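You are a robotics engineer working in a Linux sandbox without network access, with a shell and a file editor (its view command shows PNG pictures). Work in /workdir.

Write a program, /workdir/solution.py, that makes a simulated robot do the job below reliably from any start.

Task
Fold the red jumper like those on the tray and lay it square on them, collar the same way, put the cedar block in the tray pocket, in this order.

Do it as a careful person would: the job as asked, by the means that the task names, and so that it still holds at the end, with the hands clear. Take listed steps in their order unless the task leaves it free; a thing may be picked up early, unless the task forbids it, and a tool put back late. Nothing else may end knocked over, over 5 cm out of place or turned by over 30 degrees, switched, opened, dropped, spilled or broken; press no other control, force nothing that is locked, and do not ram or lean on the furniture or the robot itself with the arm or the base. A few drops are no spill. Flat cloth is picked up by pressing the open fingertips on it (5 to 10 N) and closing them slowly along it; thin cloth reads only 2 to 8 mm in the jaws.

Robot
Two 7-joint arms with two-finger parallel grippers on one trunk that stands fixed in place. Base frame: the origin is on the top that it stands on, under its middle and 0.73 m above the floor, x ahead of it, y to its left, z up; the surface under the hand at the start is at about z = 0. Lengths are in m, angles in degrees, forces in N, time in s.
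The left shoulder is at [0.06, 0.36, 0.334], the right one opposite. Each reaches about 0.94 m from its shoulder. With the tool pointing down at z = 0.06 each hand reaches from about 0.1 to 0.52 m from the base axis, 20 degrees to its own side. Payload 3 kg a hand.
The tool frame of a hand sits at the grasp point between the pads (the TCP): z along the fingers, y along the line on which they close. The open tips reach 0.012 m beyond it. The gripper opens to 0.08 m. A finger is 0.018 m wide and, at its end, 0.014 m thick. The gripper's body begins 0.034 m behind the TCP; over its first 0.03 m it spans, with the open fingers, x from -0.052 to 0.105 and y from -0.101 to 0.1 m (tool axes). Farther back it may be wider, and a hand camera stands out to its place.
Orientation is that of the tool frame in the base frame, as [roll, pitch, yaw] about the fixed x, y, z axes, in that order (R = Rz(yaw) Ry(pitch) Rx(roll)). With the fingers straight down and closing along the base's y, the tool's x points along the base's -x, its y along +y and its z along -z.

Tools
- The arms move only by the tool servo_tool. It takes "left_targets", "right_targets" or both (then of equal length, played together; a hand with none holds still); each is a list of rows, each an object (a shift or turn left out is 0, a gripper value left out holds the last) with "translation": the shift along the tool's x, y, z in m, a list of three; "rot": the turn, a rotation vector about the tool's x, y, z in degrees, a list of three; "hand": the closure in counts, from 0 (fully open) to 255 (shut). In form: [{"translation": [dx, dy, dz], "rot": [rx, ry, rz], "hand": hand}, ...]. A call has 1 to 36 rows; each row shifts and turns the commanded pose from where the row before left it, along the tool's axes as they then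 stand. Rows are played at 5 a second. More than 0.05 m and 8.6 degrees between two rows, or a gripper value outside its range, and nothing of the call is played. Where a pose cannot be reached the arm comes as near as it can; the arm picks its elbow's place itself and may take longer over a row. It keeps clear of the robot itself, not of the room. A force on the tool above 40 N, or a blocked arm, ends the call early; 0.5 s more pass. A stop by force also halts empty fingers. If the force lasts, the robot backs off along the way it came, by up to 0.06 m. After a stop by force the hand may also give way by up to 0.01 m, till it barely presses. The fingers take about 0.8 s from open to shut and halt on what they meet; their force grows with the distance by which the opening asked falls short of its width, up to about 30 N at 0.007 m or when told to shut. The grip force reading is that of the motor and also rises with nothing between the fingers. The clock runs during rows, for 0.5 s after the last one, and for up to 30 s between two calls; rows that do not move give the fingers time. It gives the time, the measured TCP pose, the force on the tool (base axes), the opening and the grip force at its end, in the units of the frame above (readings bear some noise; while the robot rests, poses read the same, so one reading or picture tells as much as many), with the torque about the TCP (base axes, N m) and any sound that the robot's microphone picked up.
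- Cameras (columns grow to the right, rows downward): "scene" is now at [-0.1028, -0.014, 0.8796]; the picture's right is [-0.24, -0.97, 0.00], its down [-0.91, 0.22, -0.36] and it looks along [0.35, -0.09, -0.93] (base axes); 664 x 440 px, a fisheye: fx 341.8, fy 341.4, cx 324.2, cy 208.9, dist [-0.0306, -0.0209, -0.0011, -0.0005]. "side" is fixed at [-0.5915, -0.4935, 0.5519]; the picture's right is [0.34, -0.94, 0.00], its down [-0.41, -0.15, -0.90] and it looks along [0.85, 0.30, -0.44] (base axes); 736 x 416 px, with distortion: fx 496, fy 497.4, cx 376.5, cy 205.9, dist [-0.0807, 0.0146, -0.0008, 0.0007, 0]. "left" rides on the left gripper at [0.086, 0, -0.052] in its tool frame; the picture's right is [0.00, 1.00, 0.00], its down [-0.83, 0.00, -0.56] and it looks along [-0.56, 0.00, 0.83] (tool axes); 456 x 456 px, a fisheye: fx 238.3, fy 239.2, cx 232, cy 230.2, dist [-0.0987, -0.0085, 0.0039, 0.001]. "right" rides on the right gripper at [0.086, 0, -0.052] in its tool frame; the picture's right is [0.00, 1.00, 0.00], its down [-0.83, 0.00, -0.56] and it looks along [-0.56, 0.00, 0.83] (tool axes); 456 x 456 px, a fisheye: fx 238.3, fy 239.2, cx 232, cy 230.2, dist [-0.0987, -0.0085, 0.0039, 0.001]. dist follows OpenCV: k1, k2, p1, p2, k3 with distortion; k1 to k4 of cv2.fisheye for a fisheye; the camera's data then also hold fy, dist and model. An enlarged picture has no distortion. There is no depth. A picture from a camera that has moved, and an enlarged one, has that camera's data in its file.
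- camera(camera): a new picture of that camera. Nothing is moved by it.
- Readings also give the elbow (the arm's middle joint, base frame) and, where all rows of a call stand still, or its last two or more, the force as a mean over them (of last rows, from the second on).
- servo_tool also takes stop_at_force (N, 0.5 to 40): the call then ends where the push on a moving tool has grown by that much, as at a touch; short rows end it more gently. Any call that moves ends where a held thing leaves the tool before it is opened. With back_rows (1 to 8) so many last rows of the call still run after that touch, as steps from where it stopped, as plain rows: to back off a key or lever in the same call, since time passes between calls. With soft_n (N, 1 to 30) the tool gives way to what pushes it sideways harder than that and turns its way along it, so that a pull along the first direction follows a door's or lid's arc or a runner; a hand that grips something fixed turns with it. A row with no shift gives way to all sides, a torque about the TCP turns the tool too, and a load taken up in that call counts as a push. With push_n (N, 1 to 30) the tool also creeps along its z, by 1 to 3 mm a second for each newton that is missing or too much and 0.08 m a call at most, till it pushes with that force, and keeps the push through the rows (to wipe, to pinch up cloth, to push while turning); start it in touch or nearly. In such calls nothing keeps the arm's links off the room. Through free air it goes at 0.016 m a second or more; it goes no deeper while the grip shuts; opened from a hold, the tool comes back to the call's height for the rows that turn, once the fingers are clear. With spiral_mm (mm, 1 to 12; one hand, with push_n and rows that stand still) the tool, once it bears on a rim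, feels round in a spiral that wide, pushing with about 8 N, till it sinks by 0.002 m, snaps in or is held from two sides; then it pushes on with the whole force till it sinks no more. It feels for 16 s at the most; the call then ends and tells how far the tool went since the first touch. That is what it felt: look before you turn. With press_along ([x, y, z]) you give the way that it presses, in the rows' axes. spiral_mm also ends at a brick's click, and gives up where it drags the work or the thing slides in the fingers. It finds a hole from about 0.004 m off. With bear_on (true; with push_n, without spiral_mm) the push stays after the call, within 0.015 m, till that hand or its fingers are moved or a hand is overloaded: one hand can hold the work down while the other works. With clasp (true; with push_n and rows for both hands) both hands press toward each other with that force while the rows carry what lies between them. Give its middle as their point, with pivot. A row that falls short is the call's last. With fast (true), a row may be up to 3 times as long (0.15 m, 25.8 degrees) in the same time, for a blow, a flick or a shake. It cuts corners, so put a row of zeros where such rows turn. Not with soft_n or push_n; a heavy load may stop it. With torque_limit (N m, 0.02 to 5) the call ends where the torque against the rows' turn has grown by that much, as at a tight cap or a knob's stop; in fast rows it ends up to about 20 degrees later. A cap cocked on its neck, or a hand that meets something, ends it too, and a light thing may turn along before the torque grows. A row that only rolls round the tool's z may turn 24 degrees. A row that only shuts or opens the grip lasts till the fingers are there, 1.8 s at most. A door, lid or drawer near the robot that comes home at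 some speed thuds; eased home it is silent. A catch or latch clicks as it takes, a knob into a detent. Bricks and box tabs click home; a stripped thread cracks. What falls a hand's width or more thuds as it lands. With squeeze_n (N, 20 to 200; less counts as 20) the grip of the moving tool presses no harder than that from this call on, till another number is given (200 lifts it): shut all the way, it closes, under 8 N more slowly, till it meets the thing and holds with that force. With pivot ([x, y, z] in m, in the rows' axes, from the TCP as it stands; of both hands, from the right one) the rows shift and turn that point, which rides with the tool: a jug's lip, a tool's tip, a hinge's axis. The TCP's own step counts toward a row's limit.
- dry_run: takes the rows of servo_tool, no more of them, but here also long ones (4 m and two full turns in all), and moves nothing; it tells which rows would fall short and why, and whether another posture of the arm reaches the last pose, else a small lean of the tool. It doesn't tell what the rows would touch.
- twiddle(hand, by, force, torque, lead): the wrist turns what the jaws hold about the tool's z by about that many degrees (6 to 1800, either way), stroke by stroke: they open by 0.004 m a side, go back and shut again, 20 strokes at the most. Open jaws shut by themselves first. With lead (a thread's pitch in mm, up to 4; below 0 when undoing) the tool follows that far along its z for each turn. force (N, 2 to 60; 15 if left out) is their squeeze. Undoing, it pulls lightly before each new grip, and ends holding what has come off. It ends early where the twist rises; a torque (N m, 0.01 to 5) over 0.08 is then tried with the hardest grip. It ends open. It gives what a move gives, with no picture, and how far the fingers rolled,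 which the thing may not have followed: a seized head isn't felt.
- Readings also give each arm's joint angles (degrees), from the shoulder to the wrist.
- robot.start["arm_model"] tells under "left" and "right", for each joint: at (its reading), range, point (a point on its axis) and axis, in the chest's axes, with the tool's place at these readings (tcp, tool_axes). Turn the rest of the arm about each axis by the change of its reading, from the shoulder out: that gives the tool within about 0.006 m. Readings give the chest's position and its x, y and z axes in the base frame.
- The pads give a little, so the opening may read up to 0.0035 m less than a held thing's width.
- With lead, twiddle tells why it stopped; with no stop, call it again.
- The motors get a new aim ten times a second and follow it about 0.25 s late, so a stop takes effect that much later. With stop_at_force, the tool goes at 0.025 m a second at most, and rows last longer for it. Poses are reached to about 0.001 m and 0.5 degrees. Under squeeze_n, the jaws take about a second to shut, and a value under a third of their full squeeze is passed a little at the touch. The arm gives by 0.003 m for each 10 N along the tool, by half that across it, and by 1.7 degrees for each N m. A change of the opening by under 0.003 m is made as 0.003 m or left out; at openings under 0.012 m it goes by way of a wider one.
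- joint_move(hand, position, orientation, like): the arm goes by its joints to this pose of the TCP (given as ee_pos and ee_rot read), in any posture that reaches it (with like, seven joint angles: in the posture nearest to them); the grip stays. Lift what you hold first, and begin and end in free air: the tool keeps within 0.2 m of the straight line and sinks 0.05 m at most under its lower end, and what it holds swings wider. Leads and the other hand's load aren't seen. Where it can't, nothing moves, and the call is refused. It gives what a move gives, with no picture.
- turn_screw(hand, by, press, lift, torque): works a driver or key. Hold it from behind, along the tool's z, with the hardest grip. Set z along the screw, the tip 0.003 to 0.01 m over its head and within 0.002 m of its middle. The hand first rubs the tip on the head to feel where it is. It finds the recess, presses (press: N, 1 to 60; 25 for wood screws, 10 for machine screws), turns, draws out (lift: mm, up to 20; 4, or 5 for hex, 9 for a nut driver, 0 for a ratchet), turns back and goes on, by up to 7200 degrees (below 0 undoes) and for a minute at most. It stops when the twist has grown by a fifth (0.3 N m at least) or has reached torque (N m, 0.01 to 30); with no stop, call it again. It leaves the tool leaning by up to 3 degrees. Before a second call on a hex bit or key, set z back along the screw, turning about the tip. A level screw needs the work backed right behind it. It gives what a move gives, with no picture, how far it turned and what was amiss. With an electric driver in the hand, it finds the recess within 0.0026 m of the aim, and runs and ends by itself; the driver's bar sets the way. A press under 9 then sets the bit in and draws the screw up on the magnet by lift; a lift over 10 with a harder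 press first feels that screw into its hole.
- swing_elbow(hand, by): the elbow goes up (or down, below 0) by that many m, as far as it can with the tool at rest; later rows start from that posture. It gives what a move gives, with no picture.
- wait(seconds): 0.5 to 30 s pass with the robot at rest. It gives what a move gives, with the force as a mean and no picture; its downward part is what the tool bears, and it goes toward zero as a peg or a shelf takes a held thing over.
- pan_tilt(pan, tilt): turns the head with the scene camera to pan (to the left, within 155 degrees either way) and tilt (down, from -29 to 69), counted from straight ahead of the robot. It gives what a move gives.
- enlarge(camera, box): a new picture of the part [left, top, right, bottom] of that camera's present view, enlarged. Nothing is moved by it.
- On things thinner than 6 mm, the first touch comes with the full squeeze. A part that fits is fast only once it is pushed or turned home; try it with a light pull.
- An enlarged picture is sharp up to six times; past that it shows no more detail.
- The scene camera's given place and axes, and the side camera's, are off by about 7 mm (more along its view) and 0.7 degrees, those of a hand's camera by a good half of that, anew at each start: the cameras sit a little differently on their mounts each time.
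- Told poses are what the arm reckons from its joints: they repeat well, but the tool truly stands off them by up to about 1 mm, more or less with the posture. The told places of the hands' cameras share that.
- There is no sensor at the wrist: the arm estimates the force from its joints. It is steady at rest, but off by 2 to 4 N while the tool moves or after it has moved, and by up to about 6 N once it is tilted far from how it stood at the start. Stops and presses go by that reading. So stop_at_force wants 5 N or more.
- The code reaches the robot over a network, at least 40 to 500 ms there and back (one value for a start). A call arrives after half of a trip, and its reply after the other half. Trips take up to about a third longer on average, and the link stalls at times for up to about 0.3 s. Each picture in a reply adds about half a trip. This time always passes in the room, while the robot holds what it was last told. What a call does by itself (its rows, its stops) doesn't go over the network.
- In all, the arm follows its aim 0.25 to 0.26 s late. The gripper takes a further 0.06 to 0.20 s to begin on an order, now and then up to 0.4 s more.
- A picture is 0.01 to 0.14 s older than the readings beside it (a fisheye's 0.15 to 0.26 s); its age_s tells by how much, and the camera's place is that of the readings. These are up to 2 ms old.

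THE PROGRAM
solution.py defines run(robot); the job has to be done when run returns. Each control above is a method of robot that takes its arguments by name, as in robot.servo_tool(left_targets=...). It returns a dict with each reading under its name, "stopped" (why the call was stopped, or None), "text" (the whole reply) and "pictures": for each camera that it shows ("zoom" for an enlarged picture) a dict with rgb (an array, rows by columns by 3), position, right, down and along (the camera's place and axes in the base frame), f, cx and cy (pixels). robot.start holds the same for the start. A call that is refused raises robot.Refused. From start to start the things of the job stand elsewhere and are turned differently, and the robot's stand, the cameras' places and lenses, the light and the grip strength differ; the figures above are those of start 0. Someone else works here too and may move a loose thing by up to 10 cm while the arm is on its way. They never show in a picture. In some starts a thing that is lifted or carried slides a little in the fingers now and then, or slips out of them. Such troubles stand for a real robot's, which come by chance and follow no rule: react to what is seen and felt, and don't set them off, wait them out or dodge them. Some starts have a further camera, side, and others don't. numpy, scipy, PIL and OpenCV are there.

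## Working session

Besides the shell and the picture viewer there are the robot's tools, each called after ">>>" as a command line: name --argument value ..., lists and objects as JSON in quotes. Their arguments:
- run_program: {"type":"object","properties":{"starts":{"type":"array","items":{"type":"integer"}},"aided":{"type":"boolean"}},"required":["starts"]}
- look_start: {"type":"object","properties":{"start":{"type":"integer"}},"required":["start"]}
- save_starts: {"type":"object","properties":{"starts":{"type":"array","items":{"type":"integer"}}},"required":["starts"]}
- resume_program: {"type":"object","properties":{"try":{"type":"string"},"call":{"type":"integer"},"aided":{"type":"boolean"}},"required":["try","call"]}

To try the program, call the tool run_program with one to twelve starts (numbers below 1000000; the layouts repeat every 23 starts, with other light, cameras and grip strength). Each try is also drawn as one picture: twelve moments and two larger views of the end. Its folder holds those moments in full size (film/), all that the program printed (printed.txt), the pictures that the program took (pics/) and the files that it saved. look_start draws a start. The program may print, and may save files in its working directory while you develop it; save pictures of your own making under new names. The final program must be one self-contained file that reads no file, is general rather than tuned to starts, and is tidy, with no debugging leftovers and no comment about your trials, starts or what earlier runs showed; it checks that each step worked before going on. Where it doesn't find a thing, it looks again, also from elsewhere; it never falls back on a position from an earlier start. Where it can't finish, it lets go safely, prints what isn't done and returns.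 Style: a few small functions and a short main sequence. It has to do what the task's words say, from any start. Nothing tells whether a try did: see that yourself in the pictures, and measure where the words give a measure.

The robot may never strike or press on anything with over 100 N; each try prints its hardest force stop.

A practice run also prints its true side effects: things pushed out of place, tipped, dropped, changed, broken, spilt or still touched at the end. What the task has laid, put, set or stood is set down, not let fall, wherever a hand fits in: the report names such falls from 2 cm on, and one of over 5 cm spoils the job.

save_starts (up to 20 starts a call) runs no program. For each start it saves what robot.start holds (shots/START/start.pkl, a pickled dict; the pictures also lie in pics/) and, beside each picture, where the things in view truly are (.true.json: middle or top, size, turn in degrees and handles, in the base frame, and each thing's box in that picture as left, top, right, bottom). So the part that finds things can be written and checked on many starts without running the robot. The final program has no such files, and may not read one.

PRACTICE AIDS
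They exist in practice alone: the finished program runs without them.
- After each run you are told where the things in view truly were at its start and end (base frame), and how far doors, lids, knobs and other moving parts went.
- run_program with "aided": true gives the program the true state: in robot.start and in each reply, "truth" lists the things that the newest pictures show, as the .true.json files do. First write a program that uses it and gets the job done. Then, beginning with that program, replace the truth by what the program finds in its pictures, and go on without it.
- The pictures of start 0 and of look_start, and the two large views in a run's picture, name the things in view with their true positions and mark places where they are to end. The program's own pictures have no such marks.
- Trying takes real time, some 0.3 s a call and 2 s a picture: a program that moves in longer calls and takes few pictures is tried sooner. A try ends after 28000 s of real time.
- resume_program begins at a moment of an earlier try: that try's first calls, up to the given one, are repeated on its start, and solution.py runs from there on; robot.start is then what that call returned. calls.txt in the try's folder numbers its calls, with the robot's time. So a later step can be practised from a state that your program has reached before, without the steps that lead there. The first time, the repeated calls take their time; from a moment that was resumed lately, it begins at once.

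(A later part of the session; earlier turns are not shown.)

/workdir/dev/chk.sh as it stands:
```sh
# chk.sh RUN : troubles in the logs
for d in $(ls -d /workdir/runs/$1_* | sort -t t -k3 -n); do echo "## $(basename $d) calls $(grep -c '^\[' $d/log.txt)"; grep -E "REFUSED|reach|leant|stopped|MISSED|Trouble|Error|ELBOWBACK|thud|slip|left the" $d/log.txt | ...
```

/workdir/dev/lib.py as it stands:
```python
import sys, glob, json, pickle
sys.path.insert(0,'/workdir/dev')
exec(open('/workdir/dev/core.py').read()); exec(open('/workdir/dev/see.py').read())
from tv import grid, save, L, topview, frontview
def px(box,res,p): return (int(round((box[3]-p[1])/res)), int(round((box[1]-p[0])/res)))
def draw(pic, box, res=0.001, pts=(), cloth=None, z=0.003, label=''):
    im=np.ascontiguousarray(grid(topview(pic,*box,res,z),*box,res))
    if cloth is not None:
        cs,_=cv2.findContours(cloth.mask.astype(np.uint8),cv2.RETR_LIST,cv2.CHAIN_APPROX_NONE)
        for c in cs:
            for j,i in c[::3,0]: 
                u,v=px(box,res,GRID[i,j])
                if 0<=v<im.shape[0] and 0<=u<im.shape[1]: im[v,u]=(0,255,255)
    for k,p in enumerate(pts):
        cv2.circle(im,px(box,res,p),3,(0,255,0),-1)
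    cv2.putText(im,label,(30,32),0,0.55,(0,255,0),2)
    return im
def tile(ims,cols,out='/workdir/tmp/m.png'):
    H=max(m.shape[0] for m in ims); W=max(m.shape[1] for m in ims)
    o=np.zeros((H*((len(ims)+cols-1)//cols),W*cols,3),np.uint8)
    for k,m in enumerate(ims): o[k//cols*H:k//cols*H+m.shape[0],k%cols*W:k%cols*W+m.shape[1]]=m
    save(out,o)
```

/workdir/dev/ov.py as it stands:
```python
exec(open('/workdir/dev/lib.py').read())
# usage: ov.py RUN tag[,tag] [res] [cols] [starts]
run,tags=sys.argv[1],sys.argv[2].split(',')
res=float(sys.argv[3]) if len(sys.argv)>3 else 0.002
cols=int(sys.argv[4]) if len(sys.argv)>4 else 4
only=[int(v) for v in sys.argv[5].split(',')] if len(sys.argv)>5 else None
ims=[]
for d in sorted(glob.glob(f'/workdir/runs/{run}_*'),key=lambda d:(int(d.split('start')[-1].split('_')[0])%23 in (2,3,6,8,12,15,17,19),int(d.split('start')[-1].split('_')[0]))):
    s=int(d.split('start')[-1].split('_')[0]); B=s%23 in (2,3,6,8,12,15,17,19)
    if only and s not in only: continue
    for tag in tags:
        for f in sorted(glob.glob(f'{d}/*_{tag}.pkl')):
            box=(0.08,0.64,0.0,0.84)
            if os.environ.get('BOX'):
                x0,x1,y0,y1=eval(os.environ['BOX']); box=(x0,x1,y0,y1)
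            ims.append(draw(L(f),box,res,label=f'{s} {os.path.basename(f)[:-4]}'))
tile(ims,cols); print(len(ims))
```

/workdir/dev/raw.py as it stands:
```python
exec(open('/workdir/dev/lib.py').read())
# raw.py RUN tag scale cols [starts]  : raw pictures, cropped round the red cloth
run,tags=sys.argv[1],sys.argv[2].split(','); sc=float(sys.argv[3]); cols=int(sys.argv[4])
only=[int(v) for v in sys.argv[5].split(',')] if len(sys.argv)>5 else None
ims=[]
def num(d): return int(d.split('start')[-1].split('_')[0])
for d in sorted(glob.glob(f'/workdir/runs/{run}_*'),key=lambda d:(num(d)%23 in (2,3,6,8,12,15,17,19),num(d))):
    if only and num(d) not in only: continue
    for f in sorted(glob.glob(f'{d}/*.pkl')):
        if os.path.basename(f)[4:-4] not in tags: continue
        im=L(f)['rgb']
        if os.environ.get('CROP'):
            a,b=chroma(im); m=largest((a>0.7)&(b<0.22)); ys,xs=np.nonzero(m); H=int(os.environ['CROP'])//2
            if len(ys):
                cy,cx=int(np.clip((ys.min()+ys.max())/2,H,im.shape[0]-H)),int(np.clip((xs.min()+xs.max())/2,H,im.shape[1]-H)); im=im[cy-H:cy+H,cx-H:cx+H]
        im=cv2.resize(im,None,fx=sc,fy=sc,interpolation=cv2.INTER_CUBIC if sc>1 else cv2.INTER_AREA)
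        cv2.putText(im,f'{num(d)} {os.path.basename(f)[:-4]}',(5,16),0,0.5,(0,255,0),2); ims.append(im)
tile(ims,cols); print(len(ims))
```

>>> run_program --starts '[0,18,62,65,8,9,17,51]' --aided true

```text
start 0: the program ran to its end; ended at 164 s after 89 calls; force stops 0; side effects: none; picture: runs/019_start0/film.png
truly, at the start (base frame, m): red jumper middle [0.144, -0.689, 0.023], its own corners (two of the hem, then the upper outer ends) [[0.121, -0.622, 0.003], [0.22, -0.787, 0.003], [0.138, -0.76, 0.035], [0.118, -0.665, 0.001]], the middle of its top edge [0.207, -0.698, 0.004], 19% lying open; cedar block middle [0.006, -0.122, 0.011], turned 39.0 degrees; tray pocket top [0.372, -0.019, 0.006], turned -111.0 degrees; knitwear tray middle [0.259, 0.025, 0.015], turned -111.0 degrees
truly, at the end (base frame, m): red jumper middle [0.144, -0.689, 0.023], its own corners (two of the hem, then the upper outer ends) [[0.121, -0.622, 0.003], [0.22, -0.787, 0.003], [0.138, -0.76, 0.035], [0.118, -0.665, 0.001]], the middle of its top edge [0.207, -0.698, 0.004], 19% lying open; cedar block middle [0.006, -0.122, 0.011], turned 39.0 degrees; tray pocket top [0.372, -0.019, 0.006], turned -111.0 degrees; folded grey jumper middle [0.203, 0.041, 0.044], turned -110.0 degrees; folded cream jumper middle [0.208, 0.046, 0.019], turned -113.0 degrees; knitwear tray middle [0.259, 0.025, 0.015], turned -111.0 degrees

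start 18: the program ran to its end; ended at 172 s after 86 calls; force stops 0; side effects: none; picture: runs/019_start18/film.png
truly, at the start (base frame, m): red jumper middle [0.098, -0.665, 0.023], its own corners (two of the hem, then the upper outer ends) [[0.056, -0.609, 0.003], [0.201, -0.735, 0.003], [0.114, -0.735, 0.035], [0.067, -0.651, 0.001]], the middle of its top edge [0.161, -0.654, 0.004], 19% lying open; cedar block middle [0.013, -0.188, 0.011], turned -63.0 degrees; tray pocket top [0.368, 0.154, 0.006], turned -69.0 degrees
truly, at the end (base frame, m): red jumper middle [0.098, -0.665, 0.023], its own corners (two of the hem, then the upper outer ends) [[0.056, -0.609, 0.003], [0.201, -0.735, 0.003], [0.114, -0.735, 0.035], [0.067, -0.651, 0.001]], the middle of its top edge [0.161, -0.654, 0.004], 19% lying open; cedar block middle [0.013, -0.188, 0.011], turned -63.0 degrees; tray pocket top [0.368, 0.154, 0.006], turned -69.0 degrees; folded grey jumper middle [0.202, 0.086, 0.044], turned -68.0 degrees; folded cream jumper middle [0.202, 0.105, 0.019], turned -71.0 degrees; knitwear tray middle [0.254, 0.111, 0.015], turned -69.0 degrees

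start 62: the program ran to its end; ended at 191 s after 93 calls; force stops 0; side effects: none; picture: runs/019_start62/film.png
truly, at the start (base frame, m): red jumper middle [0.064, -0.64, 0.023], its own corners (two of the hem, then the upper outer ends) [[0.052, -0.571, 0.003], [0.123, -0.749, 0.003], [0.046, -0.71, 0.035], [0.042, -0.613, 0.001]], the middle of its top edge [0.124, -0.659, 0.004], 18% lying open; cedar block middle [-0.004, -0.185, 0.011], turned 127.0 degrees; tray pocket top [0.388, -0.046, 0.006], turned -78.0 degrees; knitwear tray middle [0.269, -0.071, 0.015], turned -78.0 degrees; folded grey jumper middle [0.214, -0.089, 0.044], turned -77.0 degrees; folded cream jumper middle [0.215, -0.068, 0.019], turned -79.0 degrees
truly, at the end (base frame, m): red jumper middle [0.064, -0.64, 0.023], its own corners (two of the hem, then the upper outer ends) [[0.052, -0.571, 0.003], [0.123, -0.749, 0.003], [0.046, -0.71, 0.035], [0.042, -0.613, 0.001]], the middle of its top edge [0.124, -0.659, 0.004], 18% lying open; cedar block middle [-0.004, -0.185, 0.011], turned 127.0 degrees; tray pocket top [0.388, -0.046, 0.006], turned -78.0 degrees; folded grey jumper middle [0.214, -0.089, 0.044], turned -77.0 degrees; folded cream jumper middle [0.215, -0.068, 0.019], turned -79.0 degrees; knitwear tray middle [0.269, -0.071, 0.015], turned -78.0 degrees

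start 65: the program ran to its end; ended at 157 s after 90 calls; force stops 0; side effects: none; picture: runs/019_start65/film.png
truly, at the start (base frame, m): red jumper middle [0.216, 0.577, 0.023], its own corners (two of the hem, then the upper outer ends) [[0.257, 0.52, 0.003], [0.114, 0.649, 0.003], [0.201, 0.647, 0.035], [0.248, 0.563, 0.001]], the middle of its top edge [0.153, 0.567, 0.004], 19% lying open; cedar block middle [0.376, 0.155, 0.011], turned 99.0 degrees; tray pocket top [0.111, -0.036, 0.006], turned 87.0 degrees; folded grey jumper middle [0.29, -0.041, 0.044], turned 88.0 degrees; folded cream jumper middle [0.282, -0.048, 0.019], turned 85.0 degrees
truly, at the end (base frame, m): red jumper middle [0.216, 0.577, 0.023], its own corners (two of the hem, then the upper outer ends) [[0.257, 0.52, 0.003], [0.114, 0.649, 0.003], [0.201, 0.647, 0.035], [0.248, 0.563, 0.001]], the middle of its top edge [0.153, 0.567, 0.004], 19% lying open; cedar block middle [0.403, -0.379, 0.011], turned 0.0 degrees; tray pocket top [0.111, -0.036, 0.006], turned 87.0 degrees; folded grey jumper middle [0.29, -0.041, 0.044], turned 88.0 degrees; folded cream jumper middle [0.282, -0.048, 0.019], turned 85.0 degrees; knitwear tray middle [0.232, -0.043, 0.015], turned 87.0 degrees

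start 8: the program ran to its end; ended at 160 s after 89 calls; force stops 0; side effects: none; picture: runs/019_start8/film.png
truly, at the start (base frame, m): red jumper middle [0.258, 0.582, 0.023], its own corners (two of the hem, then the upper outer ends) [[0.291, 0.521, 0.003], [0.166, 0.667, 0.003], [0.252, 0.654, 0.035], [0.287, 0.564, 0.001]], the middle of its top edge [0.194, 0.581, 0.004], 19% lying open; cedar block middle [0.339, 0.055, 0.011], turned 35.0 degrees; tray pocket top [0.112, -0.125, 0.006], turned 88.0 degrees; folded grey jumper middle [0.291, -0.126, 0.044], turned 89.0 degrees; folded cream jumper middle [0.284, -0.133, 0.019], turned 87.0 degrees
truly, at the end (base frame, m): red jumper middle [0.258, 0.582, 0.023], its own corners (two of the hem, then the upper outer ends) [[0.291, 0.521, 0.003], [0.166, 0.667, 0.003], [0.252, 0.654, 0.035], [0.287, 0.564, 0.001]], the middle of its top edge [0.194, 0.581, 0.004], 19% lying open; cedar block middle [0.354, -0.38, 0.011], turned 0.0 degrees; tray pocket top [0.112, -0.125, 0.006], turned 88.0 degrees; folded grey jumper middle [0.291, -0.126, 0.044], turned 89.0 degrees; folded cream jumper middle [0.284, -0.133, 0.019], turned 87.0 degrees; knitwear tray middle [0.233, -0.129, 0.015], turned 88.0 degrees

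start 9: the program ran to its end; ended at 180 s after 89 calls; force stops 0; side effects: none; picture: runs/019_start9/film.png
truly, at the start (base frame, m): red jumper middle [0.181, -0.647, 0.023], its own corners (two of the hem, then the upper outer ends) [[0.169, -0.578, 0.003], [0.24, -0.756, 0.003], [0.163, -0.717, 0.035], [0.159, -0.62, 0.001]], the middle of its top edge [0.241, -0.666, 0.004], 19% lying open; cedar block middle [0.031, -0.15, 0.011], turned 177.0 degrees; tray pocket top [0.35, 0.006, 0.006], turned -91.0 degrees; knitwear tray middle [0.229, 0.007, 0.015], turned -91.0 degrees; folded grey jumper middle [0.171, 0.002, 0.044], turned -89.0 degrees; folded cream jumper middle [0.177, 0.01, 0.019], turned -92.0 degrees
truly, at the end (base frame, m): red jumper middle [0.181, -0.647, 0.023], its own corners (two of the hem, then the upper outer ends) [[0.169, -0.578, 0.003], [0.24, -0.756, 0.003], [0.163, -0.717, 0.035], [0.159, -0.62, 0.001]], the middle of its top edge [0.241, -0.666, 0.004], 19% lying open; cedar block middle [0.031, -0.15, 0.011], turned 177.0 degrees; tray pocket top [0.35, 0.006, 0.006], turned -91.0 degrees; folded grey jumper middle [0.171, 0.002, 0.044], turned -89.0 degrees; folded cream jumper middle [0.177, 0.01, 0.019], turned -92.0 degrees; knitwear tray middle [0.229, 0.007, 0.015], turned -91.0 degrees

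start 17: the program ran to its end; ended at 160 s after 88 calls; force stops 0; side effects: none; picture: runs/019_start17/film.png
truly, at the start (base frame, m): red jumper middle [0.273, 0.594, 0.023], its own corners (two of the hem, then the upper outer ends) [[0.309, 0.534, 0.003], [0.177, 0.674, 0.003], [0.264, 0.665, 0.035], [0.303, 0.577, 0.001]], the middle of its top edge [0.209, 0.59, 0.004], 19% lying open; cedar block middle [0.378, 0.134, 0.011], turned -15.0 degrees; tray pocket top [0.157, -0.036, 0.006], turned 88.0 degrees; folded grey jumper middle [0.337, -0.038, 0.044], turned 89.0 degrees; folded cream jumper middle [0.329, -0.045, 0.019], turned 86.0 degrees; knitwear tray middle [0.279, -0.041, 0.015], turned 88.0 degrees
truly, at the end (base frame, m): red jumper middle [0.273, 0.594, 0.023], its own corners (two of the hem, then the upper outer ends) [[0.309, 0.534, 0.003], [0.177, 0.674, 0.003], [0.264, 0.665, 0.035], [0.303, 0.577, 0.001]], the middle of its top edge [0.209, 0.59, 0.004], 19% lying open; cedar block middle [0.417, -0.381, 0.011], turned 0.0 degrees; tray pocket top [0.157, -0.036, 0.006], turned 88.0 degrees; folded grey jumper middle [0.337, -0.037, 0.044], turned 89.0 degrees; folded cream jumper middle [0.329, -0.045, 0.019], turned 86.0 degrees; knitwear tray middle [0.279, -0.041, 0.015], turned 88.0 degrees

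start 51: the program ran to its end; ended at 171 s after 93 calls; force stops 0; side effects: none; picture: runs/019_start51/film.png
truly, at the start (base frame, m): red jumper middle [0.126, -0.657, 0.023], its own corners (two of the hem, then the upper outer ends) [[0.093, -0.595, 0.003], [0.217, -0.742, 0.003], [0.131, -0.729, 0.035], [0.097, -0.638, 0.001]], the middle of its top edge [0.189, -0.656, 0.004], 19% lying open; cedar block middle [0.004, -0.183, 0.011], turned 82.0 degrees; tray pocket top [0.383, -0.029, 0.006], turned -93.0 degrees; knitwear tray middle [0.262, -0.023, 0.015], turned -93.0 degrees; folded grey jumper middle [0.204, -0.025, 0.044], turned -92.0 degrees; folded cream jumper middle [0.213, -0.017, 0.019], turned -95.0 degrees
truly, at the end (base frame, m): red jumper middle [0.126, -0.657, 0.023], its own corners (two of the hem, then the upper outer ends) [[0.093, -0.595, 0.003], [0.217, -0.742, 0.003], [0.131, -0.729, 0.035], [0.097, -0.638, 0.001]], the middle of its top edge [0.189, -0.656, 0.004], 19% lying open; cedar block middle [0.004, -0.183, 0.011], turned 82.0 degrees; tray pocket top [0.383, -0.029, 0.006], turned -93.0 degrees; folded grey jumper middle [0.204, -0.025, 0.044], turned -92.0 degrees; folded cream jumper middle [0.213, -0.017, 0.019], turned -95.0 degrees; knitwear tray middle [0.262, -0.023, 0.015], turned -93.0 degrees
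```

```bash
cd /workdir && sed -i 's/REFUSED|reach/REFUSED|SHORT|reach/' dev/chk.sh && bash dev/chk.sh 019 200 6; cat dev/core.py dev/see.py dev/e11.py > solution.py
```

```text
## 019_start0 calls 69
    near [0.25  0.636 0.34 ] [-80.  -6.  -9.] F [-0.6, -1.2, -0.9] w 0.0 q [-6, -44, -42, 146, -25, 82, -111] elb [-0.12  0.4   0.6 ] ELBOWBACK
    near [ 0.085 -0.007  0.24 ] [-69. -41. -14.] F [0.4, -1.3, 0.8] w 0.0 q [-3, -52, 66, 155, 80, 99, -51] elb [-0.16  0.27  0.56] ELBOWBACK
    near [0.23  0.048 0.096] [-69.  -1.  -7.] F [-0.4, -1.2, -0.9] w 0.0 q [-17, -66, 95, 159, 93, 68, -66] elb [-0.2   0.19  0.45] ELBOWBACK
    near [0.23  0.048 0.096] [-69.  -1.  -7.] F [-0.3, -1.3, -0.8] w 0.04 q [-17, -66, 95, 159, 93, 68, -66] elb [-0.2   0.2   0.45] ELBOWBACK
    near [0.237 0.051 0.196] [-69.   1.  -7.] F [-0.5, -1.3, -1.4] w 0.04 q [-9, -70, 75, 160, 76, 74, -60] elb [-0.21  0.23  0.46] ELBOWBACK
## 019_start8 calls 67
[42] servo_tool real 3 sim 75.2  ["left hand out of reach, approached as far as the arm can: row 14 (row 14: the arm would meet the robot's body; short by 0.006 m and 3.0 degrees)"]
SHORT 0.012
[71] joint_move REFUSED it found no way there; nothing moved
## 019_start9 calls 69
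    near [0.249 0.605 0.34 ] [-80. -10. -13.] F [0.7, 0.3, 0.6] w 0.0 q [1, -46, -44, 145, -24, 90, -105] elb [-0.13  0.42  0.59] ELBOWBACK
    near [0.071 0.068 0.243] [-89. -55.  -8.] F [0.6, 1.1, -0.3] w 0.0 q [2, -40, 55, 161, 66, 104, -73] elb [-0.11  0.3   0.61] ELBOWBACK
    near [0.235 0.07  0.197] [-89. -12. -10.] F [0.4, 0.4, -2.1] w 0.04 q [-7, -47, 64, 161, 65, 68, -82] elb [-0.13  0.26  0.58] ELBOWBACK
## 019_start17 calls 66
## 019_start18 calls 67
    near [0.25  0.604 0.34 ] [-80. -10. -13.] F [2.5, 1.1, 0.8] w 0.0 q [-5, -43, -40, 145, -20, 88, -109] elb [-0.11  0.4   0.61] ELBOWBACK
    far [ 0.085 -0.117  0.242] [ 69. -44.  -6.] F [-0.4, -0.5, 0.8] w 0.0 q [26, -36, 33, 163, 45, 91, -39] elb [-0.08 -0.38  0.63] ELBOWBACK
[84] servo_tool real 2 sim 170.9  ['right hand out of reach, approached as far as the arm can: row 5 (row 5: joint 6, 7 at its end (1 is at the shoulder); short by 0.015 m and 6.0 degrees)']
SHORT 0.031
    raise Trouble(reply["stopped"] or "a hand fell short")
<run_path>.Trouble: a hand fell short
## 019_start51 calls 72
    near [0.25  0.641 0.34 ] [-80.  -5.  -7.] F [1.2, 1.0, 0.0] w 0.0 q [-3, -47, -45, 145, -28, 82, -108] elb [-0.13  0.41  0.59] ELBOWBACK
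    near [0.23  0.098 0.396] [-87. -27.   0.] F [3.5, 0.2, -1.2] w 0.0 q [-21, -54, 46, 136, 40, 115, -76] elb [-0.12  0.23  0.57] ELBOWBACK
    near [0.102 0.092 0.235] [-87. -49.  -5.] F [2.2, 1.6, -1.4] w 0.0 q [-10, -51, 61, 160, 63, 111, -78] elb [-0.14  0.25  0.56] ELBOWBACK
    near [0.257 0.098 0.097] [-87.  -5.   0.] F [0.0, -0.2, 0.7] w 0.0 q [-25, -63, 94, 160, 83, 68, -89] elb [-0.16  0.17  0.47] ELBOWBACK
    near [0.257 0.098 0.097] [-87.  -5.   0.] F [0.0, -0.2, 0.7] w 0.0402 q [-24, -63, 94, 160, 83, 68, -89] elb [-0.16  0.17  0.47] ELBOWBACK
    near [0.265 0.1   0.197] [-87.  -2.  -2.] F [0.3, 0.1, 0.1] w 0.0402 q [-16, -67, 72, 161, 69, 77, -85] elb [-0.19  0.2   0.48] ELBOWBACK
## 019_start62 calls 72
    near [0.25  0.646 0.341] [-80.  -4.  -7.] F [0.5, 0.5, 1.7] w 0.0 q [-13, -41, -37, 146, -22, 78, -116] elb [-0.1   0.37  0.62] ELBOWBACK
    near [0.259 0.152 0.398] [-102.  -30.    3.] F [0.8, 0.5, -1.7] w 0.0 q [-18, -45, 40, 136, 30, 112, -93] elb [-0.09  0.25  0.6 ] ELBOWBACK
    near [0.133 0.179 0.235] [-102.  -55.    0.] F [1.7, -1.1, -1.4] w 0.0 q [-11, -40, 49, 163, 42, 106, -98] elb [-0.08  0.27  0.61] ELBOWBACK
[84] servo_tool real 8 sim 178.1  ['left hand out of reach, approached as far as the arm can: row 15 (row 15: joint 1 at its end (1 is at the shoulder); short by 0.009 m and 2.0 degrees)']
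SHORT 0.014
    near [0.293 0.146 0.197] [-102.  -10.   -5.] F [1.0, 1.0, -1.1] w 0.04 q [-15, -43, 58, 163, 52, 63, -101] elb [-0.1   0.25  0.59] ELBOWBACK
## 019_start65 calls 67
    near [0.263 0.034 0.398] [-93. -23. -22.] F [-0.1, -1.6, 1.7] w 0.0 q [2, -39, 32, 141, 50, 88, -75] elb [-0.09  0.32  0.62] ELBOWBACK
    near [0.229 0.035 0.197] [-93. -16. -20.] F [-0.4, -1.8, 2.5] w 0.04 q [2, -32, 56, 160, 68, 56, -88] elb [-0.07  0.3   0.63] ELBOWBACK
```

>>> run_program --starts '[0,2,5,8,24,26,33,35,50,52,62,61]' --aided true

```text
start 0: the program ran to its end; ended at 38 s after 21 calls; force stops 0; side effects: jumper is still touched; picture: runs/020_start0/film.png
truly, at the start (base frame, m): red jumper middle [0.144, -0.689, 0.023], its own corners (two of the hem, then the upper outer ends) [[0.121, -0.622, 0.003], [0.22, -0.787, 0.003], [0.138, -0.76, 0.035], [0.118, -0.665, 0.001]], the middle of its top edge [0.207, -0.698, 0.004], 19% lying open; cedar block middle [0.006, -0.122, 0.011], turned 39.0 degrees; tray pocket top [0.372, -0.019, 0.006], turned -111.0 degrees; knitwear tray middle [0.259, 0.025, 0.015], turned -111.0 degrees
truly, at the end (base frame, m): red jumper middle [0.468, -0.596, 0.148], its own corners (two of the hem, then the upper outer ends) [[0.451, -0.465, 0.005], [0.448, -0.624, 0.405], [0.467, -0.681, 0.244], [0.486, -0.543, 0.009]], the middle of its top edge [0.529, -0.645, 0.098], 17% lying open; cedar block middle [0.006, -0.122, 0.011], turned 39.0 degrees; tray pocket top [0.372, -0.019, 0.006], turned -111.0 degrees; knitwear tray middle [0.259, 0.025, 0.015], turned -111.0 degrees; folded grey jumper middle [0.203, 0.041, 0.044], turned -110.0 degrees; folded cream jumper middle [0.208,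 0.046, 0.019], turned -113.0 degrees

start 2: the program ran to its end; ended at 220 s after 99 calls; force stops 1, the hardest at 40 N; side effects: none; picture: runs/020_start2/film.png
truly, at the start (base frame, m): red jumper middle [0.268, 0.689, 0.023], its own corners (two of the hem, then the upper outer ends) [[0.296, 0.624, 0.003], [0.183, 0.78, 0.003], [0.268, 0.76, 0.035], [0.296, 0.668, 0.001]], the middle of its top edge [0.204, 0.692, 0.004], 18% lying open; cedar block middle [0.408, 0.178, 0.011], turned -119.0 degrees; tray pocket top [0.141, -0.059, 0.006], turned 96.0 degrees; folded grey jumper middle [0.319, -0.034, 0.044], turned 98.0 degrees; folded cream jumper middle [0.317, -0.048, 0.019], turned 95.0 degrees
truly, at the end (base frame, m): red jumper middle [0.312, -0.054, 0.08], its own corners (two of the hem, then the upper outer ends) [[0.268, 0.039, 0.065], [0.321, -0.11, 0.116], [0.33, 0.017, 0.062], [0.312, -0.129, 0.092]], the middle of its top edge [0.285, 0.016, 0.09], 16% lying open; cedar block middle [0.415, -0.38, 0.011], turned -180.0 degrees; tray pocket top [0.141, -0.059, 0.006], turned 96.0 degrees; folded grey jumper middle [0.319, -0.034, 0.044], turned 98.0 degrees; folded cream jumper middle [0.317, -0.048, 0.019], turned 95.0 degrees; knitwear tray middle [0.262, -0.046, 0.015], turned 96.0 degrees

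start 5: the program ran to its end; ended at 107 s after 48 calls; force stops 1, the hardest at 40 N; side effects: jumper is still touched; picture: runs/020_start5/film.png
truly, at the start (base frame, m): red jumper middle [0.126, -0.657, 0.023], its own corners (two of the hem, then the upper outer ends) [[0.093, -0.595, 0.003], [0.217, -0.742, 0.003], [0.131, -0.729, 0.035], [0.097, -0.638, 0.001]], the middle of its top edge [0.189, -0.656, 0.004], 19% lying open; cedar block middle [0.004, -0.183, 0.011], turned 82.0 degrees; tray pocket top [0.383, -0.03, 0.006], turned -93.0 degrees; knitwear tray middle [0.262, -0.023, 0.015], turned -93.0 degrees; folded grey jumper middle [0.204, -0.025, 0.044], turned -92.0 degrees; folded cream jumper middle [0.213, -0.017, 0.019], turned -95.0 degrees
truly, at the end (base frame, m): red jumper middle [0.439, -0.295, 0.007], its own corners (two of the hem, then the upper outer ends) [[0.525, 0.063, 0.012], [0.508, -0.641, 0.003], [0.38, -0.456, 0.001], [0.398, -0.145, 0.033]], the middle of its top edge [0.337, -0.292, 0.002], 63% lying open; cedar block middle [0.004, -0.183, 0.011], turned 82.0 degrees; tray pocket top [0.383, -0.03, 0.006], turned -93.0 degrees; knitwear tray middle [0.262, -0.023, 0.015], turned -93.0 degrees; folded grey jumper middle [0.205, -0.025, 0.044], turned -92.0 degrees; folded cream jumper middle [0.213, -0.017, 0.019], turned -95.0 degrees; skein peg middle [0.327, -0.41, -0.257], turned -90.0 degrees; skein peg middle [0.247, -0.41, -0.257], turned -90.0 degrees; skein peg middle [0.327, -0.32, -0.257], turned -90.0 degrees; skein peg middle [0.247, -0.32, -0.257], turned -90.0 degrees; red spindle cap middle [0.172, -0.36, -0.294], turned -90.0 degrees; swift foot middle [0.262,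 -0.07, -0.297], turned -90.0 degrees; green work board middle [0.337, -0.07, -0.301], turned -90.0 degrees; pale swift arm middle [0.097, -0.29, -0.299], turned -90.0 degrees

start 8: the program ran to its end; ended at 212 s after 95 calls; force stops 1, the hardest at 40 N; side effects: none; picture: runs/020_start8/film.png
truly, at the start (base frame, m): red jumper middle [0.258, 0.582, 0.023], its own corners (two of the hem, then the upper outer ends) [[0.291, 0.521, 0.003], [0.166, 0.667, 0.003], [0.252, 0.654, 0.035], [0.287, 0.564, 0.001]], the middle of its top edge [0.194, 0.581, 0.004], 19% lying open; cedar block middle [0.339, 0.055, 0.011], turned 35.0 degrees; tray pocket top [0.112, -0.125, 0.006], turned 88.0 degrees; folded grey jumper middle [0.291, -0.126, 0.044], turned 89.0 degrees; folded cream jumper middle [0.284, -0.133, 0.019], turned 87.0 degrees
truly, at the end (base frame, m): red jumper middle [0.26, -0.14, 0.072], its own corners (two of the hem, then the upper outer ends) [[0.345, -0.178, 0.066], [0.181, -0.222, 0.014], [0.184, -0.1, 0.059], [0.207, -0.158, 0.064]], the middle of its top edge [0.235, -0.13, 0.099], 20% lying open; cedar block middle [0.353, -0.38, 0.011], turned 0.0 degrees; tray pocket top [0.112, -0.125, 0.006], turned 88.0 degrees; folded grey jumper middle [0.291, -0.126, 0.044], turned 89.0 degrees; folded cream jumper middle [0.284, -0.133, 0.019], turned 87.0 degrees; knitwear tray middle [0.233, -0.129, 0.015], turned 88.0 degrees

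start 24: the program ran to its end; ended at 74 s after 28 calls; force stops 0; side effects: jumper is still touched; picture: runs/020_start24/film.png
truly, at the start (base frame, m): red jumper middle [0.163, -0.692, 0.023], its own corners (two of the hem, then the upper outer ends) [[0.114, -0.642, 0.003], [0.275, -0.747, 0.003], [0.189, -0.759, 0.035], [0.13, -0.682, 0.001]], the middle of its top edge [0.224, -0.673, 0.004], 19% lying open; cedar block middle [0.013, -0.156, 0.011], turned 9.0 degrees; tray pocket top [0.369, 0.094, 0.006], turned -90.0 degrees
truly, at the end (base frame, m): red jumper middle [0.438, -0.269, 0.008], its own corners (two of the hem, then the upper outer ends) [[0.535, 0.084, 0.039], [0.539, -0.603, 0.031], [0.391, -0.435, 0.002], [0.384, -0.108, 0.001]], the middle of its top edge [0.34, -0.273, 0.002], 62% lying open; cedar block middle [0.013, -0.156, 0.011], turned 9.0 degrees; tray pocket top [0.369, 0.094, 0.006], turned -90.0 degrees; knitwear tray middle [0.248, 0.095, 0.015], turned -90.0 degrees; folded cream jumper middle [0.196, 0.098, 0.019], turned -92.0 degrees; folded grey jumper middle [0.19, 0.09, 0.044], turned -89.0 degrees; skein peg middle [0.327, -0.41, -0.257], turned -90.0 degrees; green work board middle [0.337, -0.07, -0.301], turned -90.0 degrees; swift spindle middle [0.297, 0.28, -0.262], turned -90.0 degrees; short cross bar middle [0.262, 0.18, -0.297], turned 0.0 degrees

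start 26: the program ran to its end; ended at 111 s after 57 calls; force stops 1, the hardest at 40 N; side effects: knit pile is still touched; picture: runs/020_start26/film.png
truly, at the start (base frame, m): red jumper middle [0.287, 0.67, 0.023], its own corners (two of the hem, then the upper outer ends) [[0.311, 0.604, 0.003], [0.208, 0.766, 0.003], [0.291, 0.741, 0.035], [0.313, 0.647, 0.001]], the middle of its top edge [0.223, 0.677, 0.004], 19% lying open; cedar block middle [0.371, 0.134, 0.011], turned 21.0 degrees; tray pocket top [0.12, -0.032, 0.006], turned 83.0 degrees; folded grey jumper middle [0.299, -0.048, 0.044], turned 84.0 degrees; folded cream jumper middle [0.291, -0.055, 0.019], turned 82.0 degrees; knitwear tray middle [0.241, -0.046, 0.015], turned 83.0 degrees
truly, at the end (base frame, m): red jumper middle [0.299, 0.249, 0.017], its own corners (two of the hem, then the upper outer ends) [[0.265, -0.094, 0.082], [0.241, 0.6, 0.003], [0.369, 0.411, 0.001], [0.37, 0.087, 0.001]], the middle of its top edge [0.419, 0.249, 0.002], 55% lying open; cedar block middle [0.401, -0.381, 0.011], turned 0.0 degrees; tray pocket top [0.12, -0.032, 0.006], turned 83.0 degrees; folded cream jumper middle [0.291, -0.054, 0.019], turned 82.0 degrees; knitwear tray middle [0.241, -0.046, 0.015], turned 83.0 degrees; folded grey jumper middle [0.299, -0.046, 0.044], turned 84.0 degrees

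start 33: the program ran to its end; ended at 228 s after 91 calls; force stops 1, the hardest at 40 N; side effects: none; picture: runs/020_start33/film.png
truly, at the start (base frame, m): red jumper middle [0.112, -0.597, 0.023], its own corners (two of the hem, then the upper outer ends) [[0.058, -0.552, 0.003], [0.228, -0.642, 0.003], [0.143, -0.661, 0.035], [0.078, -0.59, 0.001]], the middle of its top edge [0.17, -0.572, 0.004], 19% lying open; cedar block middle [0.033, -0.135, 0.011], turned 132.0 degrees; tray pocket top [0.365, 0.146, 0.006], turned -64.0 degrees
truly, at the end (base frame, m): red jumper middle [0.238, 0.096, 0.076], its own corners (two of the hem, then the upper outer ends) [[0.345, 0.082, 0.09], [0.243, 0.157, 0.095], [0.324, 0.072, 0.079], [0.254, 0.149, 0.073]], the middle of its top edge [0.225, 0.093, 0.109], 17% lying open; cedar block middle [0.033, -0.135, 0.011], turned 132.0 degrees; tray pocket top [0.365, 0.146, 0.006], turned -64.0 degrees; folded grey jumper middle [0.206, 0.062, 0.044], turned -63.0 degrees; folded cream jumper middle [0.205, 0.08, 0.019], turned -65.0 degrees; knitwear tray middle [0.256, 0.092, 0.015], turned -64.0 degrees

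start 35: the program ran to its end; ended at 206 s after 94 calls; force stops 0; side effects: none; picture: runs/020_start35/film.png
truly, at the start (base frame, m): red jumper middle [0.232, 0.577, 0.023], its own corners (two of the hem, then the upper outer ends) [[0.287, 0.534, 0.003], [0.114, 0.618, 0.003], [0.198, 0.64, 0.035], [0.266, 0.572, 0.001]], the middle of its top edge [0.174, 0.551, 0.004], 19% lying open; cedar block middle [0.37, 0.164, 0.011], turned 79.0 degrees; tray pocket top [0.134, -0.065, 0.006], turned 85.0 degrees; folded grey jumper middle [0.313, -0.076, 0.044], turned 86.0 degrees; folded cream jumper middle [0.304, -0.083, 0.019], turned 83.0 degrees; knitwear tray middle [0.255, -0.076, 0.015], turned 85.0 degrees
truly, at the end (base frame, m): red jumper middle [0.272, -0.086, 0.071], its own corners (two of the hem, then the upper outer ends) [[0.196, -0.027, 0.053], [0.242, -0.171, 0.037], [0.216, -0.01, 0.048], [0.233, -0.126, 0.068]], the middle of its top edge [0.198, -0.083, 0.07], 21% lying open; cedar block middle [0.419, -0.38, 0.011], turned 0.0 degrees; tray pocket top [0.134, -0.065, 0.006], turned 85.0 degrees; folded grey jumper middle [0.313, -0.076, 0.044], turned 86.0 degrees; folded cream jumper middle [0.304, -0.083, 0.019], turned 83.0 degrees; knitwear tray middle [0.255, -0.076, 0.015], turned 85.0 degrees

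start 50: the program ran to its end; ended at 175 s after 75 calls; force stops 1, the hardest at 40 N; side effects: jumper is still touched; picture: runs/020_start50/film.png
truly, at the start (base frame, m): red jumper middle [0.197, -0.608, 0.023], its own corners (two of the hem, then the upper outer ends) [[0.158, -0.55, 0.003], [0.297, -0.683, 0.003], [0.21, -0.679, 0.035], [0.167, -0.592, 0.001]], the middle of its top edge [0.26, -0.601, 0.004], 19% lying open; cedar block middle [0.0, -0.117, 0.011], turned -96.0 degrees; tray pocket top [0.391, 0.06, 0.006], turned -89.0 degrees
truly, at the end (base frame, m): red jumper middle [0.517, -0.26, 0.038], its own corners (two of the hem, then the upper outer ends) [[0.618, -0.298, 0.018], [0.579, -0.202, 0.189], [0.469, -0.31, 0.033], [0.481, -0.246, 0.039]], the middle of its top edge [0.386, -0.256, 0.002], 23% lying open; cedar block middle [0.0, -0.117, 0.011], turned -96.0 degrees; tray pocket top [0.391, 0.06, 0.006], turned -89.0 degrees; knitwear tray middle [0.27, 0.057, 0.015], turned -89.0 degrees; folded grey jumper middle [0.212, 0.05, 0.044], turned -87.0 degrees; folded cream jumper middle [0.217, 0.058, 0.019], turned -90.0 degrees

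start 52: the program ran to its end; ended at 250 s after 101 calls; force stops 0; side effects: none; picture: runs/020_start52/film.png
truly, at the start (base frame, m): red jumper middle [0.278, 0.681, 0.023], its own corners (two of the hem, then the upper outer ends) [[0.302, 0.615, 0.003], [0.199, 0.777, 0.003], [0.282, 0.752, 0.035], [0.304, 0.658, 0.001]], the middle of its top edge [0.215, 0.688, 0.004], 19% lying open; cedar block middle [0.404, 0.185, 0.011], turned 87.0 degrees; tray pocket top [0.151, -0.033, 0.006], turned 86.0 degrees; folded grey jumper middle [0.33, -0.039, 0.044], turned 88.0 degrees; folded cream jumper middle [0.321, -0.046, 0.019], turned 85.0 degrees
truly, at the end (base frame, m): red jumper middle [0.324, -0.056, 0.078], its own corners (two of the hem, then the upper outer ends) [[0.277, -0.057, 0.059], [0.251, -0.027, 0.063], [0.294, 0.022, 0.074], [0.295, -0.125, 0.088]], the middle of its top edge [0.319, 0.008, 0.093], 16% lying open; cedar block middle [0.411, -0.379, 0.011], turned 0.0 degrees; tray pocket top [0.151, -0.033, 0.006], turned 86.0 degrees; folded grey jumper middle [0.33, -0.039, 0.044], turned 88.0 degrees; folded cream jumper middle [0.321, -0.046, 0.019], turned 85.0 degrees; knitwear tray middle [0.272, -0.041, 0.015], turned 86.0 degrees

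start 62: the program ran to its end; ended at 63 s after 29 calls; force stops 2, the hardest at 45 N; side effects: jumper is still touched; picture: runs/020_start62/film.png
truly, at the start (base frame, m): red jumper middle [0.064, -0.64, 0.023], its own corners (two of the hem, then the upper outer ends) [[0.052, -0.571, 0.003], [0.123, -0.749, 0.003], [0.046, -0.71, 0.035], [0.042, -0.613, 0.001]], the middle of its top edge [0.124, -0.659, 0.004], 18% lying open; cedar block middle [-0.004, -0.185, 0.011], turned 127.0 degrees; tray pocket top [0.388, -0.046, 0.006], turned -78.0 degrees; knitwear tray middle [0.269, -0.071, 0.015], turned -78.0 degrees; folded grey jumper middle [0.214, -0.089, 0.044], turned -77.0 degrees; folded cream jumper middle [0.215, -0.068, 0.019], turned -79.0 degrees
truly, at the end (base frame, m): red jumper middle [0.446, -0.49, 0.095], its own corners (two of the hem, then the upper outer ends) [[0.498, -0.17, 0.007], [0.458, -0.646, 0.413], [0.48, -0.632, 0.14], [0.451, -0.422, 0.001]], the middle of its top edge [0.44, -0.58, 0.002], 28% lying open; cedar block middle [-0.004, -0.185, 0.011], turned 127.0 degrees; tray pocket top [0.424, -0.058, 0.006], turned -77.0 degrees; knitwear tray middle [0.305, -0.084, 0.015], turned -77.0 degrees; folded grey jumper middle [0.249, -0.102, 0.044], turned -76.0 degrees; folded cream jumper middle [0.251, -0.081, 0.019], turned -79.0 degrees; green work board middle [0.337, -0.07, -0.301], turned -90.0 degrees; skein peg middle [0.247, -0.32, -0.257], turned -90.0 degrees; swift foot middle [0.262, -0.07, -0.297], turned -90.0 degrees; skein peg middle [0.247, -0.41, -0.257], turned -90.0 degrees

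start 61: the program ran to its end; ended at 243 s after 98 calls; force stops 0; side effects: none; picture: runs/020_start61/film.png
truly, at the start (base frame, m): red jumper middle [0.232, 0.616, 0.023], its own corners (two of the hem, then the upper outer ends) [[0.242, 0.547, 0.003], [0.173, 0.726, 0.003], [0.25, 0.685, 0.035], [0.253, 0.589, 0.001]], the middle of its top edge [0.171, 0.636, 0.004], 19% lying open; cedar block middle [0.373, 0.129, 0.011], turned -94.0 degrees; tray pocket top [0.139, -0.088, 0.006], turned 100.0 degrees; folded grey jumper middle [0.315, -0.053, 0.044], turned 101.0 degrees; folded cream jumper middle [0.313, -0.072, 0.019], turned 98.0 degrees; knitwear tray middle [0.258, -0.068, 0.015], turned 100.0 degrees
truly, at the end (base frame, m): red jumper middle [0.286, -0.055, 0.075], its own corners (two of the hem, then the upper outer ends) [[0.252, -0.049, 0.058], [0.219, -0.042, 0.061], [0.232, -0.013, 0.058], [0.257, -0.092, 0.062]], the middle of its top edge [0.216, -0.063, 0.093], 17% lying open; cedar block middle [0.409, -0.38, 0.011], turned -180.0 degrees; tray pocket top [0.138, -0.088, 0.006], turned 100.0 degrees; folded grey jumper middle [0.314, -0.053, 0.044], turned 101.0 degrees; folded cream jumper middle [0.313, -0.072, 0.019], turned 98.0 degrees; knitwear tray middle [0.258, -0.068, 0.015], turned 100.0 degrees
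```

```bash
cd /workdir && sed -i 's/|ELBOWBACK//' dev/chk.sh && bash dev/chk.sh 020 200 6; BOX="(0.08,0.64,-0.25,0.75)" python dev/ov.py 020 Tlay,hem,two 0.0022 4
```

```text
## 020_start0 calls 13
    raise Trouble(f"the {self.name[hand]} hand can't reach {np.round(xy * self.mirror[:2], 2)}")
<run_path>.Trouble: the left hand can't reach [ 0.45 -0.42]
## 020_start2 calls 77
MISSED ['near', 'far']
[71] servo_tool real 10 sim 163.0 stopped in row 2 (left hand): the force on the tool passed its limit at 40 N (the readings are from after the  
## 020_start5 calls 39
MISSED ['far']
[43] servo_tool real 11 sim 101.6 stopped in row 2 (left hand): the force on the tool passed its limit at 40 N (the readings are from after the  
SHORT 0.01
MISSED ['far']
    raise Trouble('missed')
<run_path>.Trouble: missed
## 020_start8 calls 73
[67] servo_tool real 24 sim 149.2 stopped in row 4 (left hand): the force on the tool passed its limit at 40 N (the readings are from after the  
## 020_start24 calls 20
[26] servo_tool real 23 sim 72.2  ['right hand out of reach, approached as far as the arm can: row 4 (row 4: joint 3 at its end (1 is at the shoulder); short by 0.005 m and 4.0 degrees)']
SHORT 0.026
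    raise Trouble(reply["stopped"] or "a hand fell short")
<run_path>.Trouble: a hand fell short
## 020_start26 calls 44
[55] servo_tool real 7 sim 110.6 stopped in row 4 (right hand): the force on the tool passed its limit at 40 N (the readings are from after the 
SHORT 0.028
    raise Trouble(reply["stopped"] or "a hand fell short")
<run_path>.Trouble: stopped in row 4 (right hand): the force on the tool passed its limit at 40 N (the readings are from after the stop); the commanded pose is now the measured one
## 020_start33 calls 71
[56] servo_tool real 11 sim 145.0 stopped in row 3 (right hand): the force on the tool passed its limit at 40 N (the readings are from after the 
[89] servo_tool real 45 sim 226.8  ['left hand out of reach, approached as far as the arm can: row 4 (row 4: the arm would meet the other arm; short by 0.01 m and 2.0 degrees)']
SHORT 0.045
    raise Trouble(reply["stopped"] or "a hand fell short")
<run_path>.Trouble: a hand fell short
## 020_start35 calls 72
## 020_start50 calls 61
[69] servo_tool real 5 sim 163.1 stopped in row 2 (right hand): the force on the tool passed its limit at 40 N (the readings are from after the 
[73] servo_tool real 7 sim 174.6  ['right hand out of reach, approached as far as the arm can: row 1 (row 1: joint 6 at its end (1 is at the shoulder); short by 0.021 m and 2.0 degrees)']
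SHORT 0.169
    raise Trouble(reply["stopped"] or "a hand fell short")
<run_path>.Trouble: a hand fell short
## 020_start52 calls 78
MISSED ['near', 'far']
[80] joint_move REFUSED it found no way there; nothing moved
## 020_start61 calls 74
## 020_start62 calls 22
[20] servo_tool real 12 sim 49.1 stopped in row 3 (left hand): the force on the tool passed its limit at 40 N (the readings are from after the  
SHORT 0.024
MISSED ['far']
[24] servo_tool real 10 sim 55.9 stopped in row 2 (left hand): the force on the tool passed its limit at 45 N (the readings are from after the  
SHORT 0.023
MISSED ['far']
23
```

View /workdir/tmp/m.png

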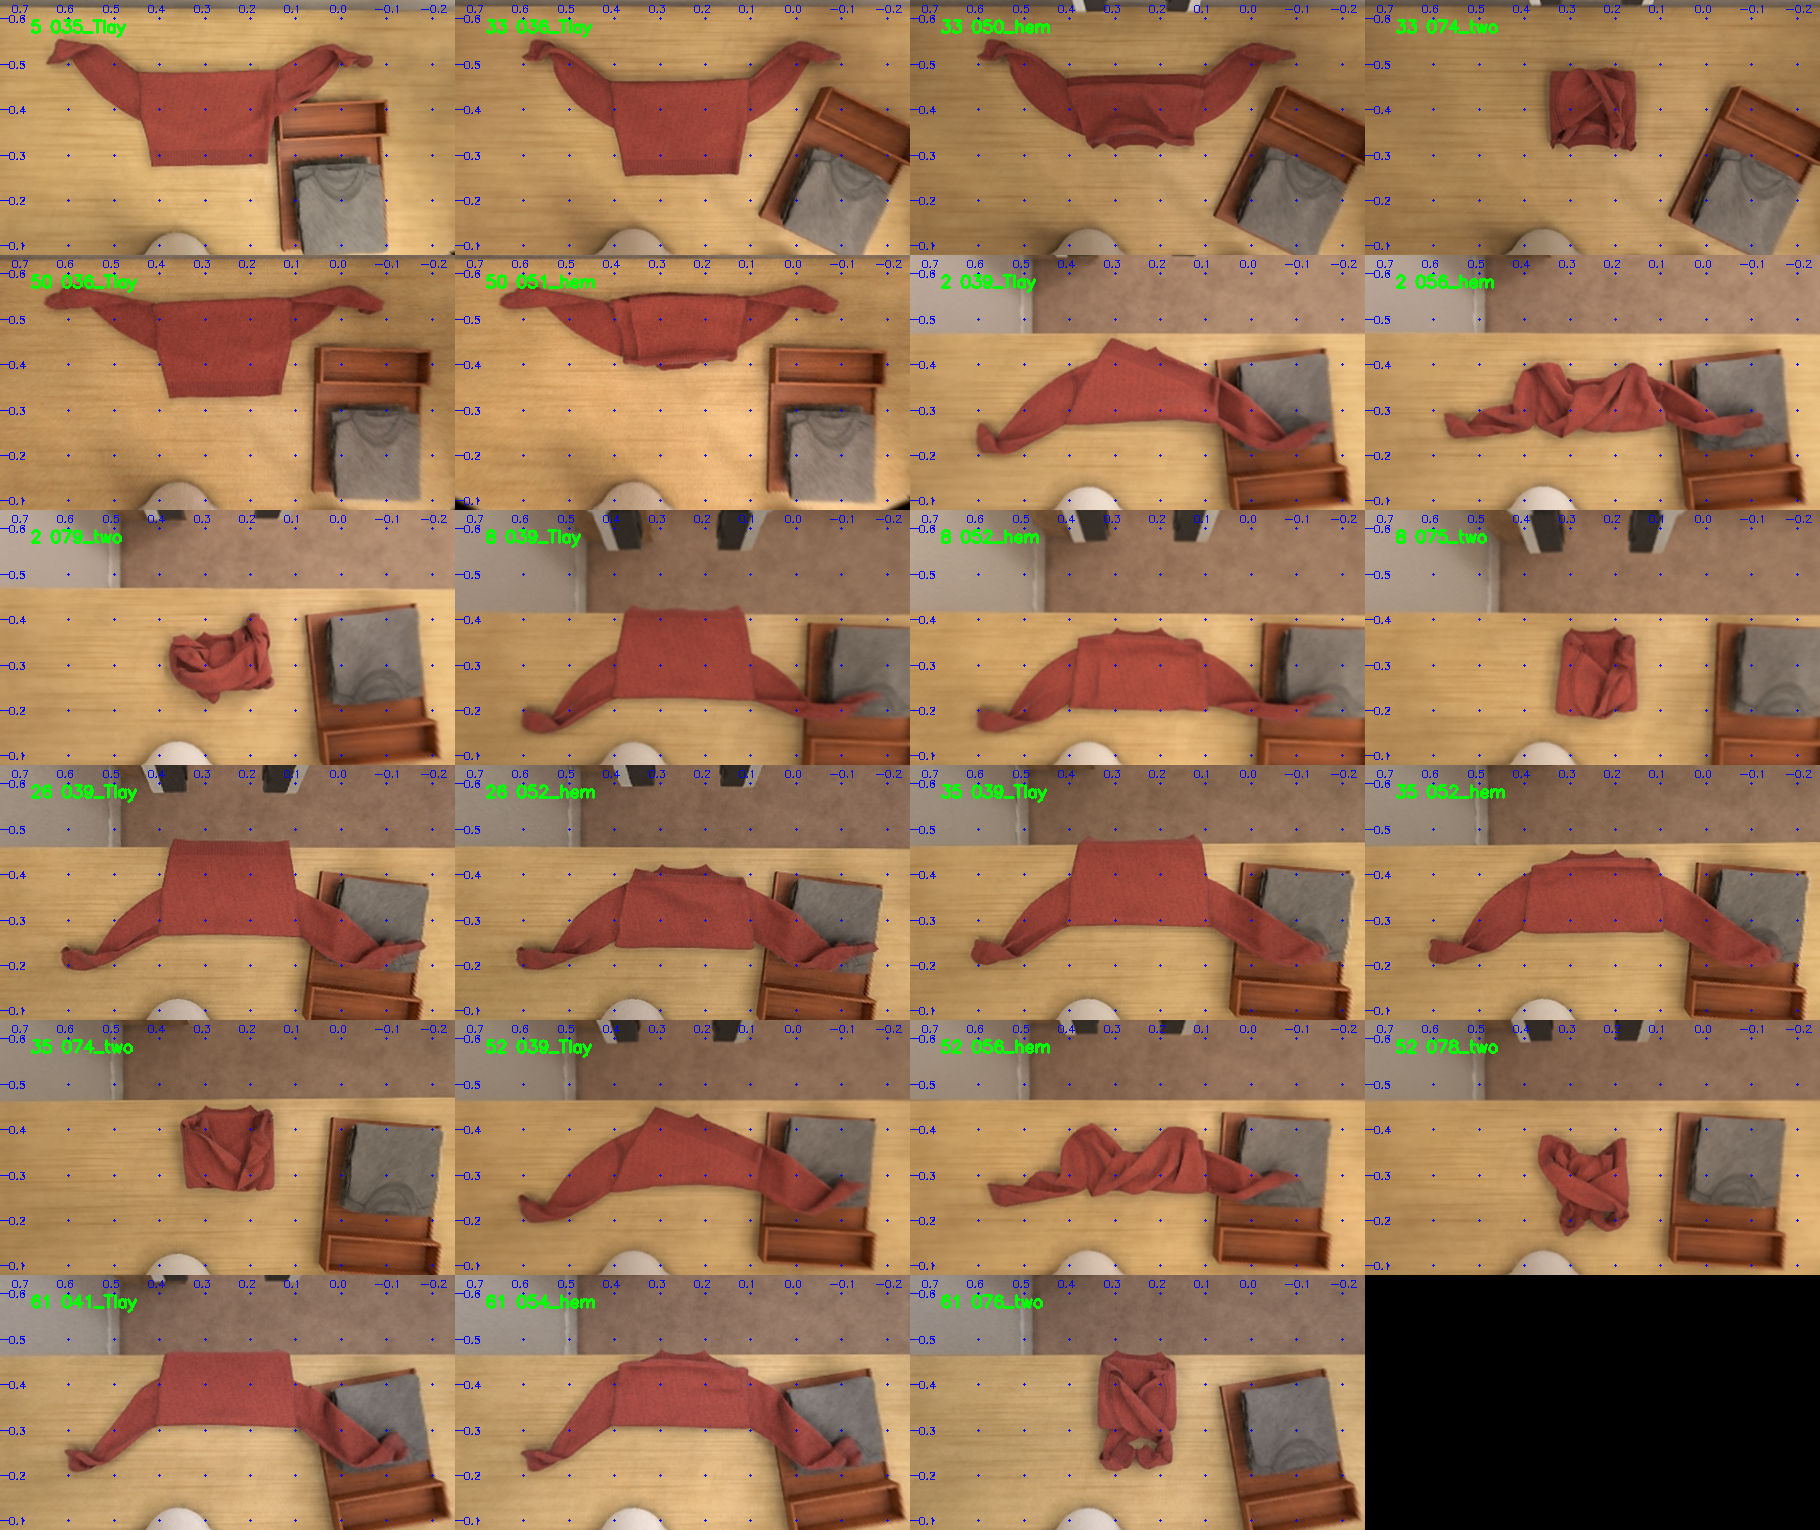

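```bash
cd /workdir && CROP=300 python dev/raw.py 020 carry,over,down,final,finalside 1.1 5 8,33,35,61
```

```text
18
```

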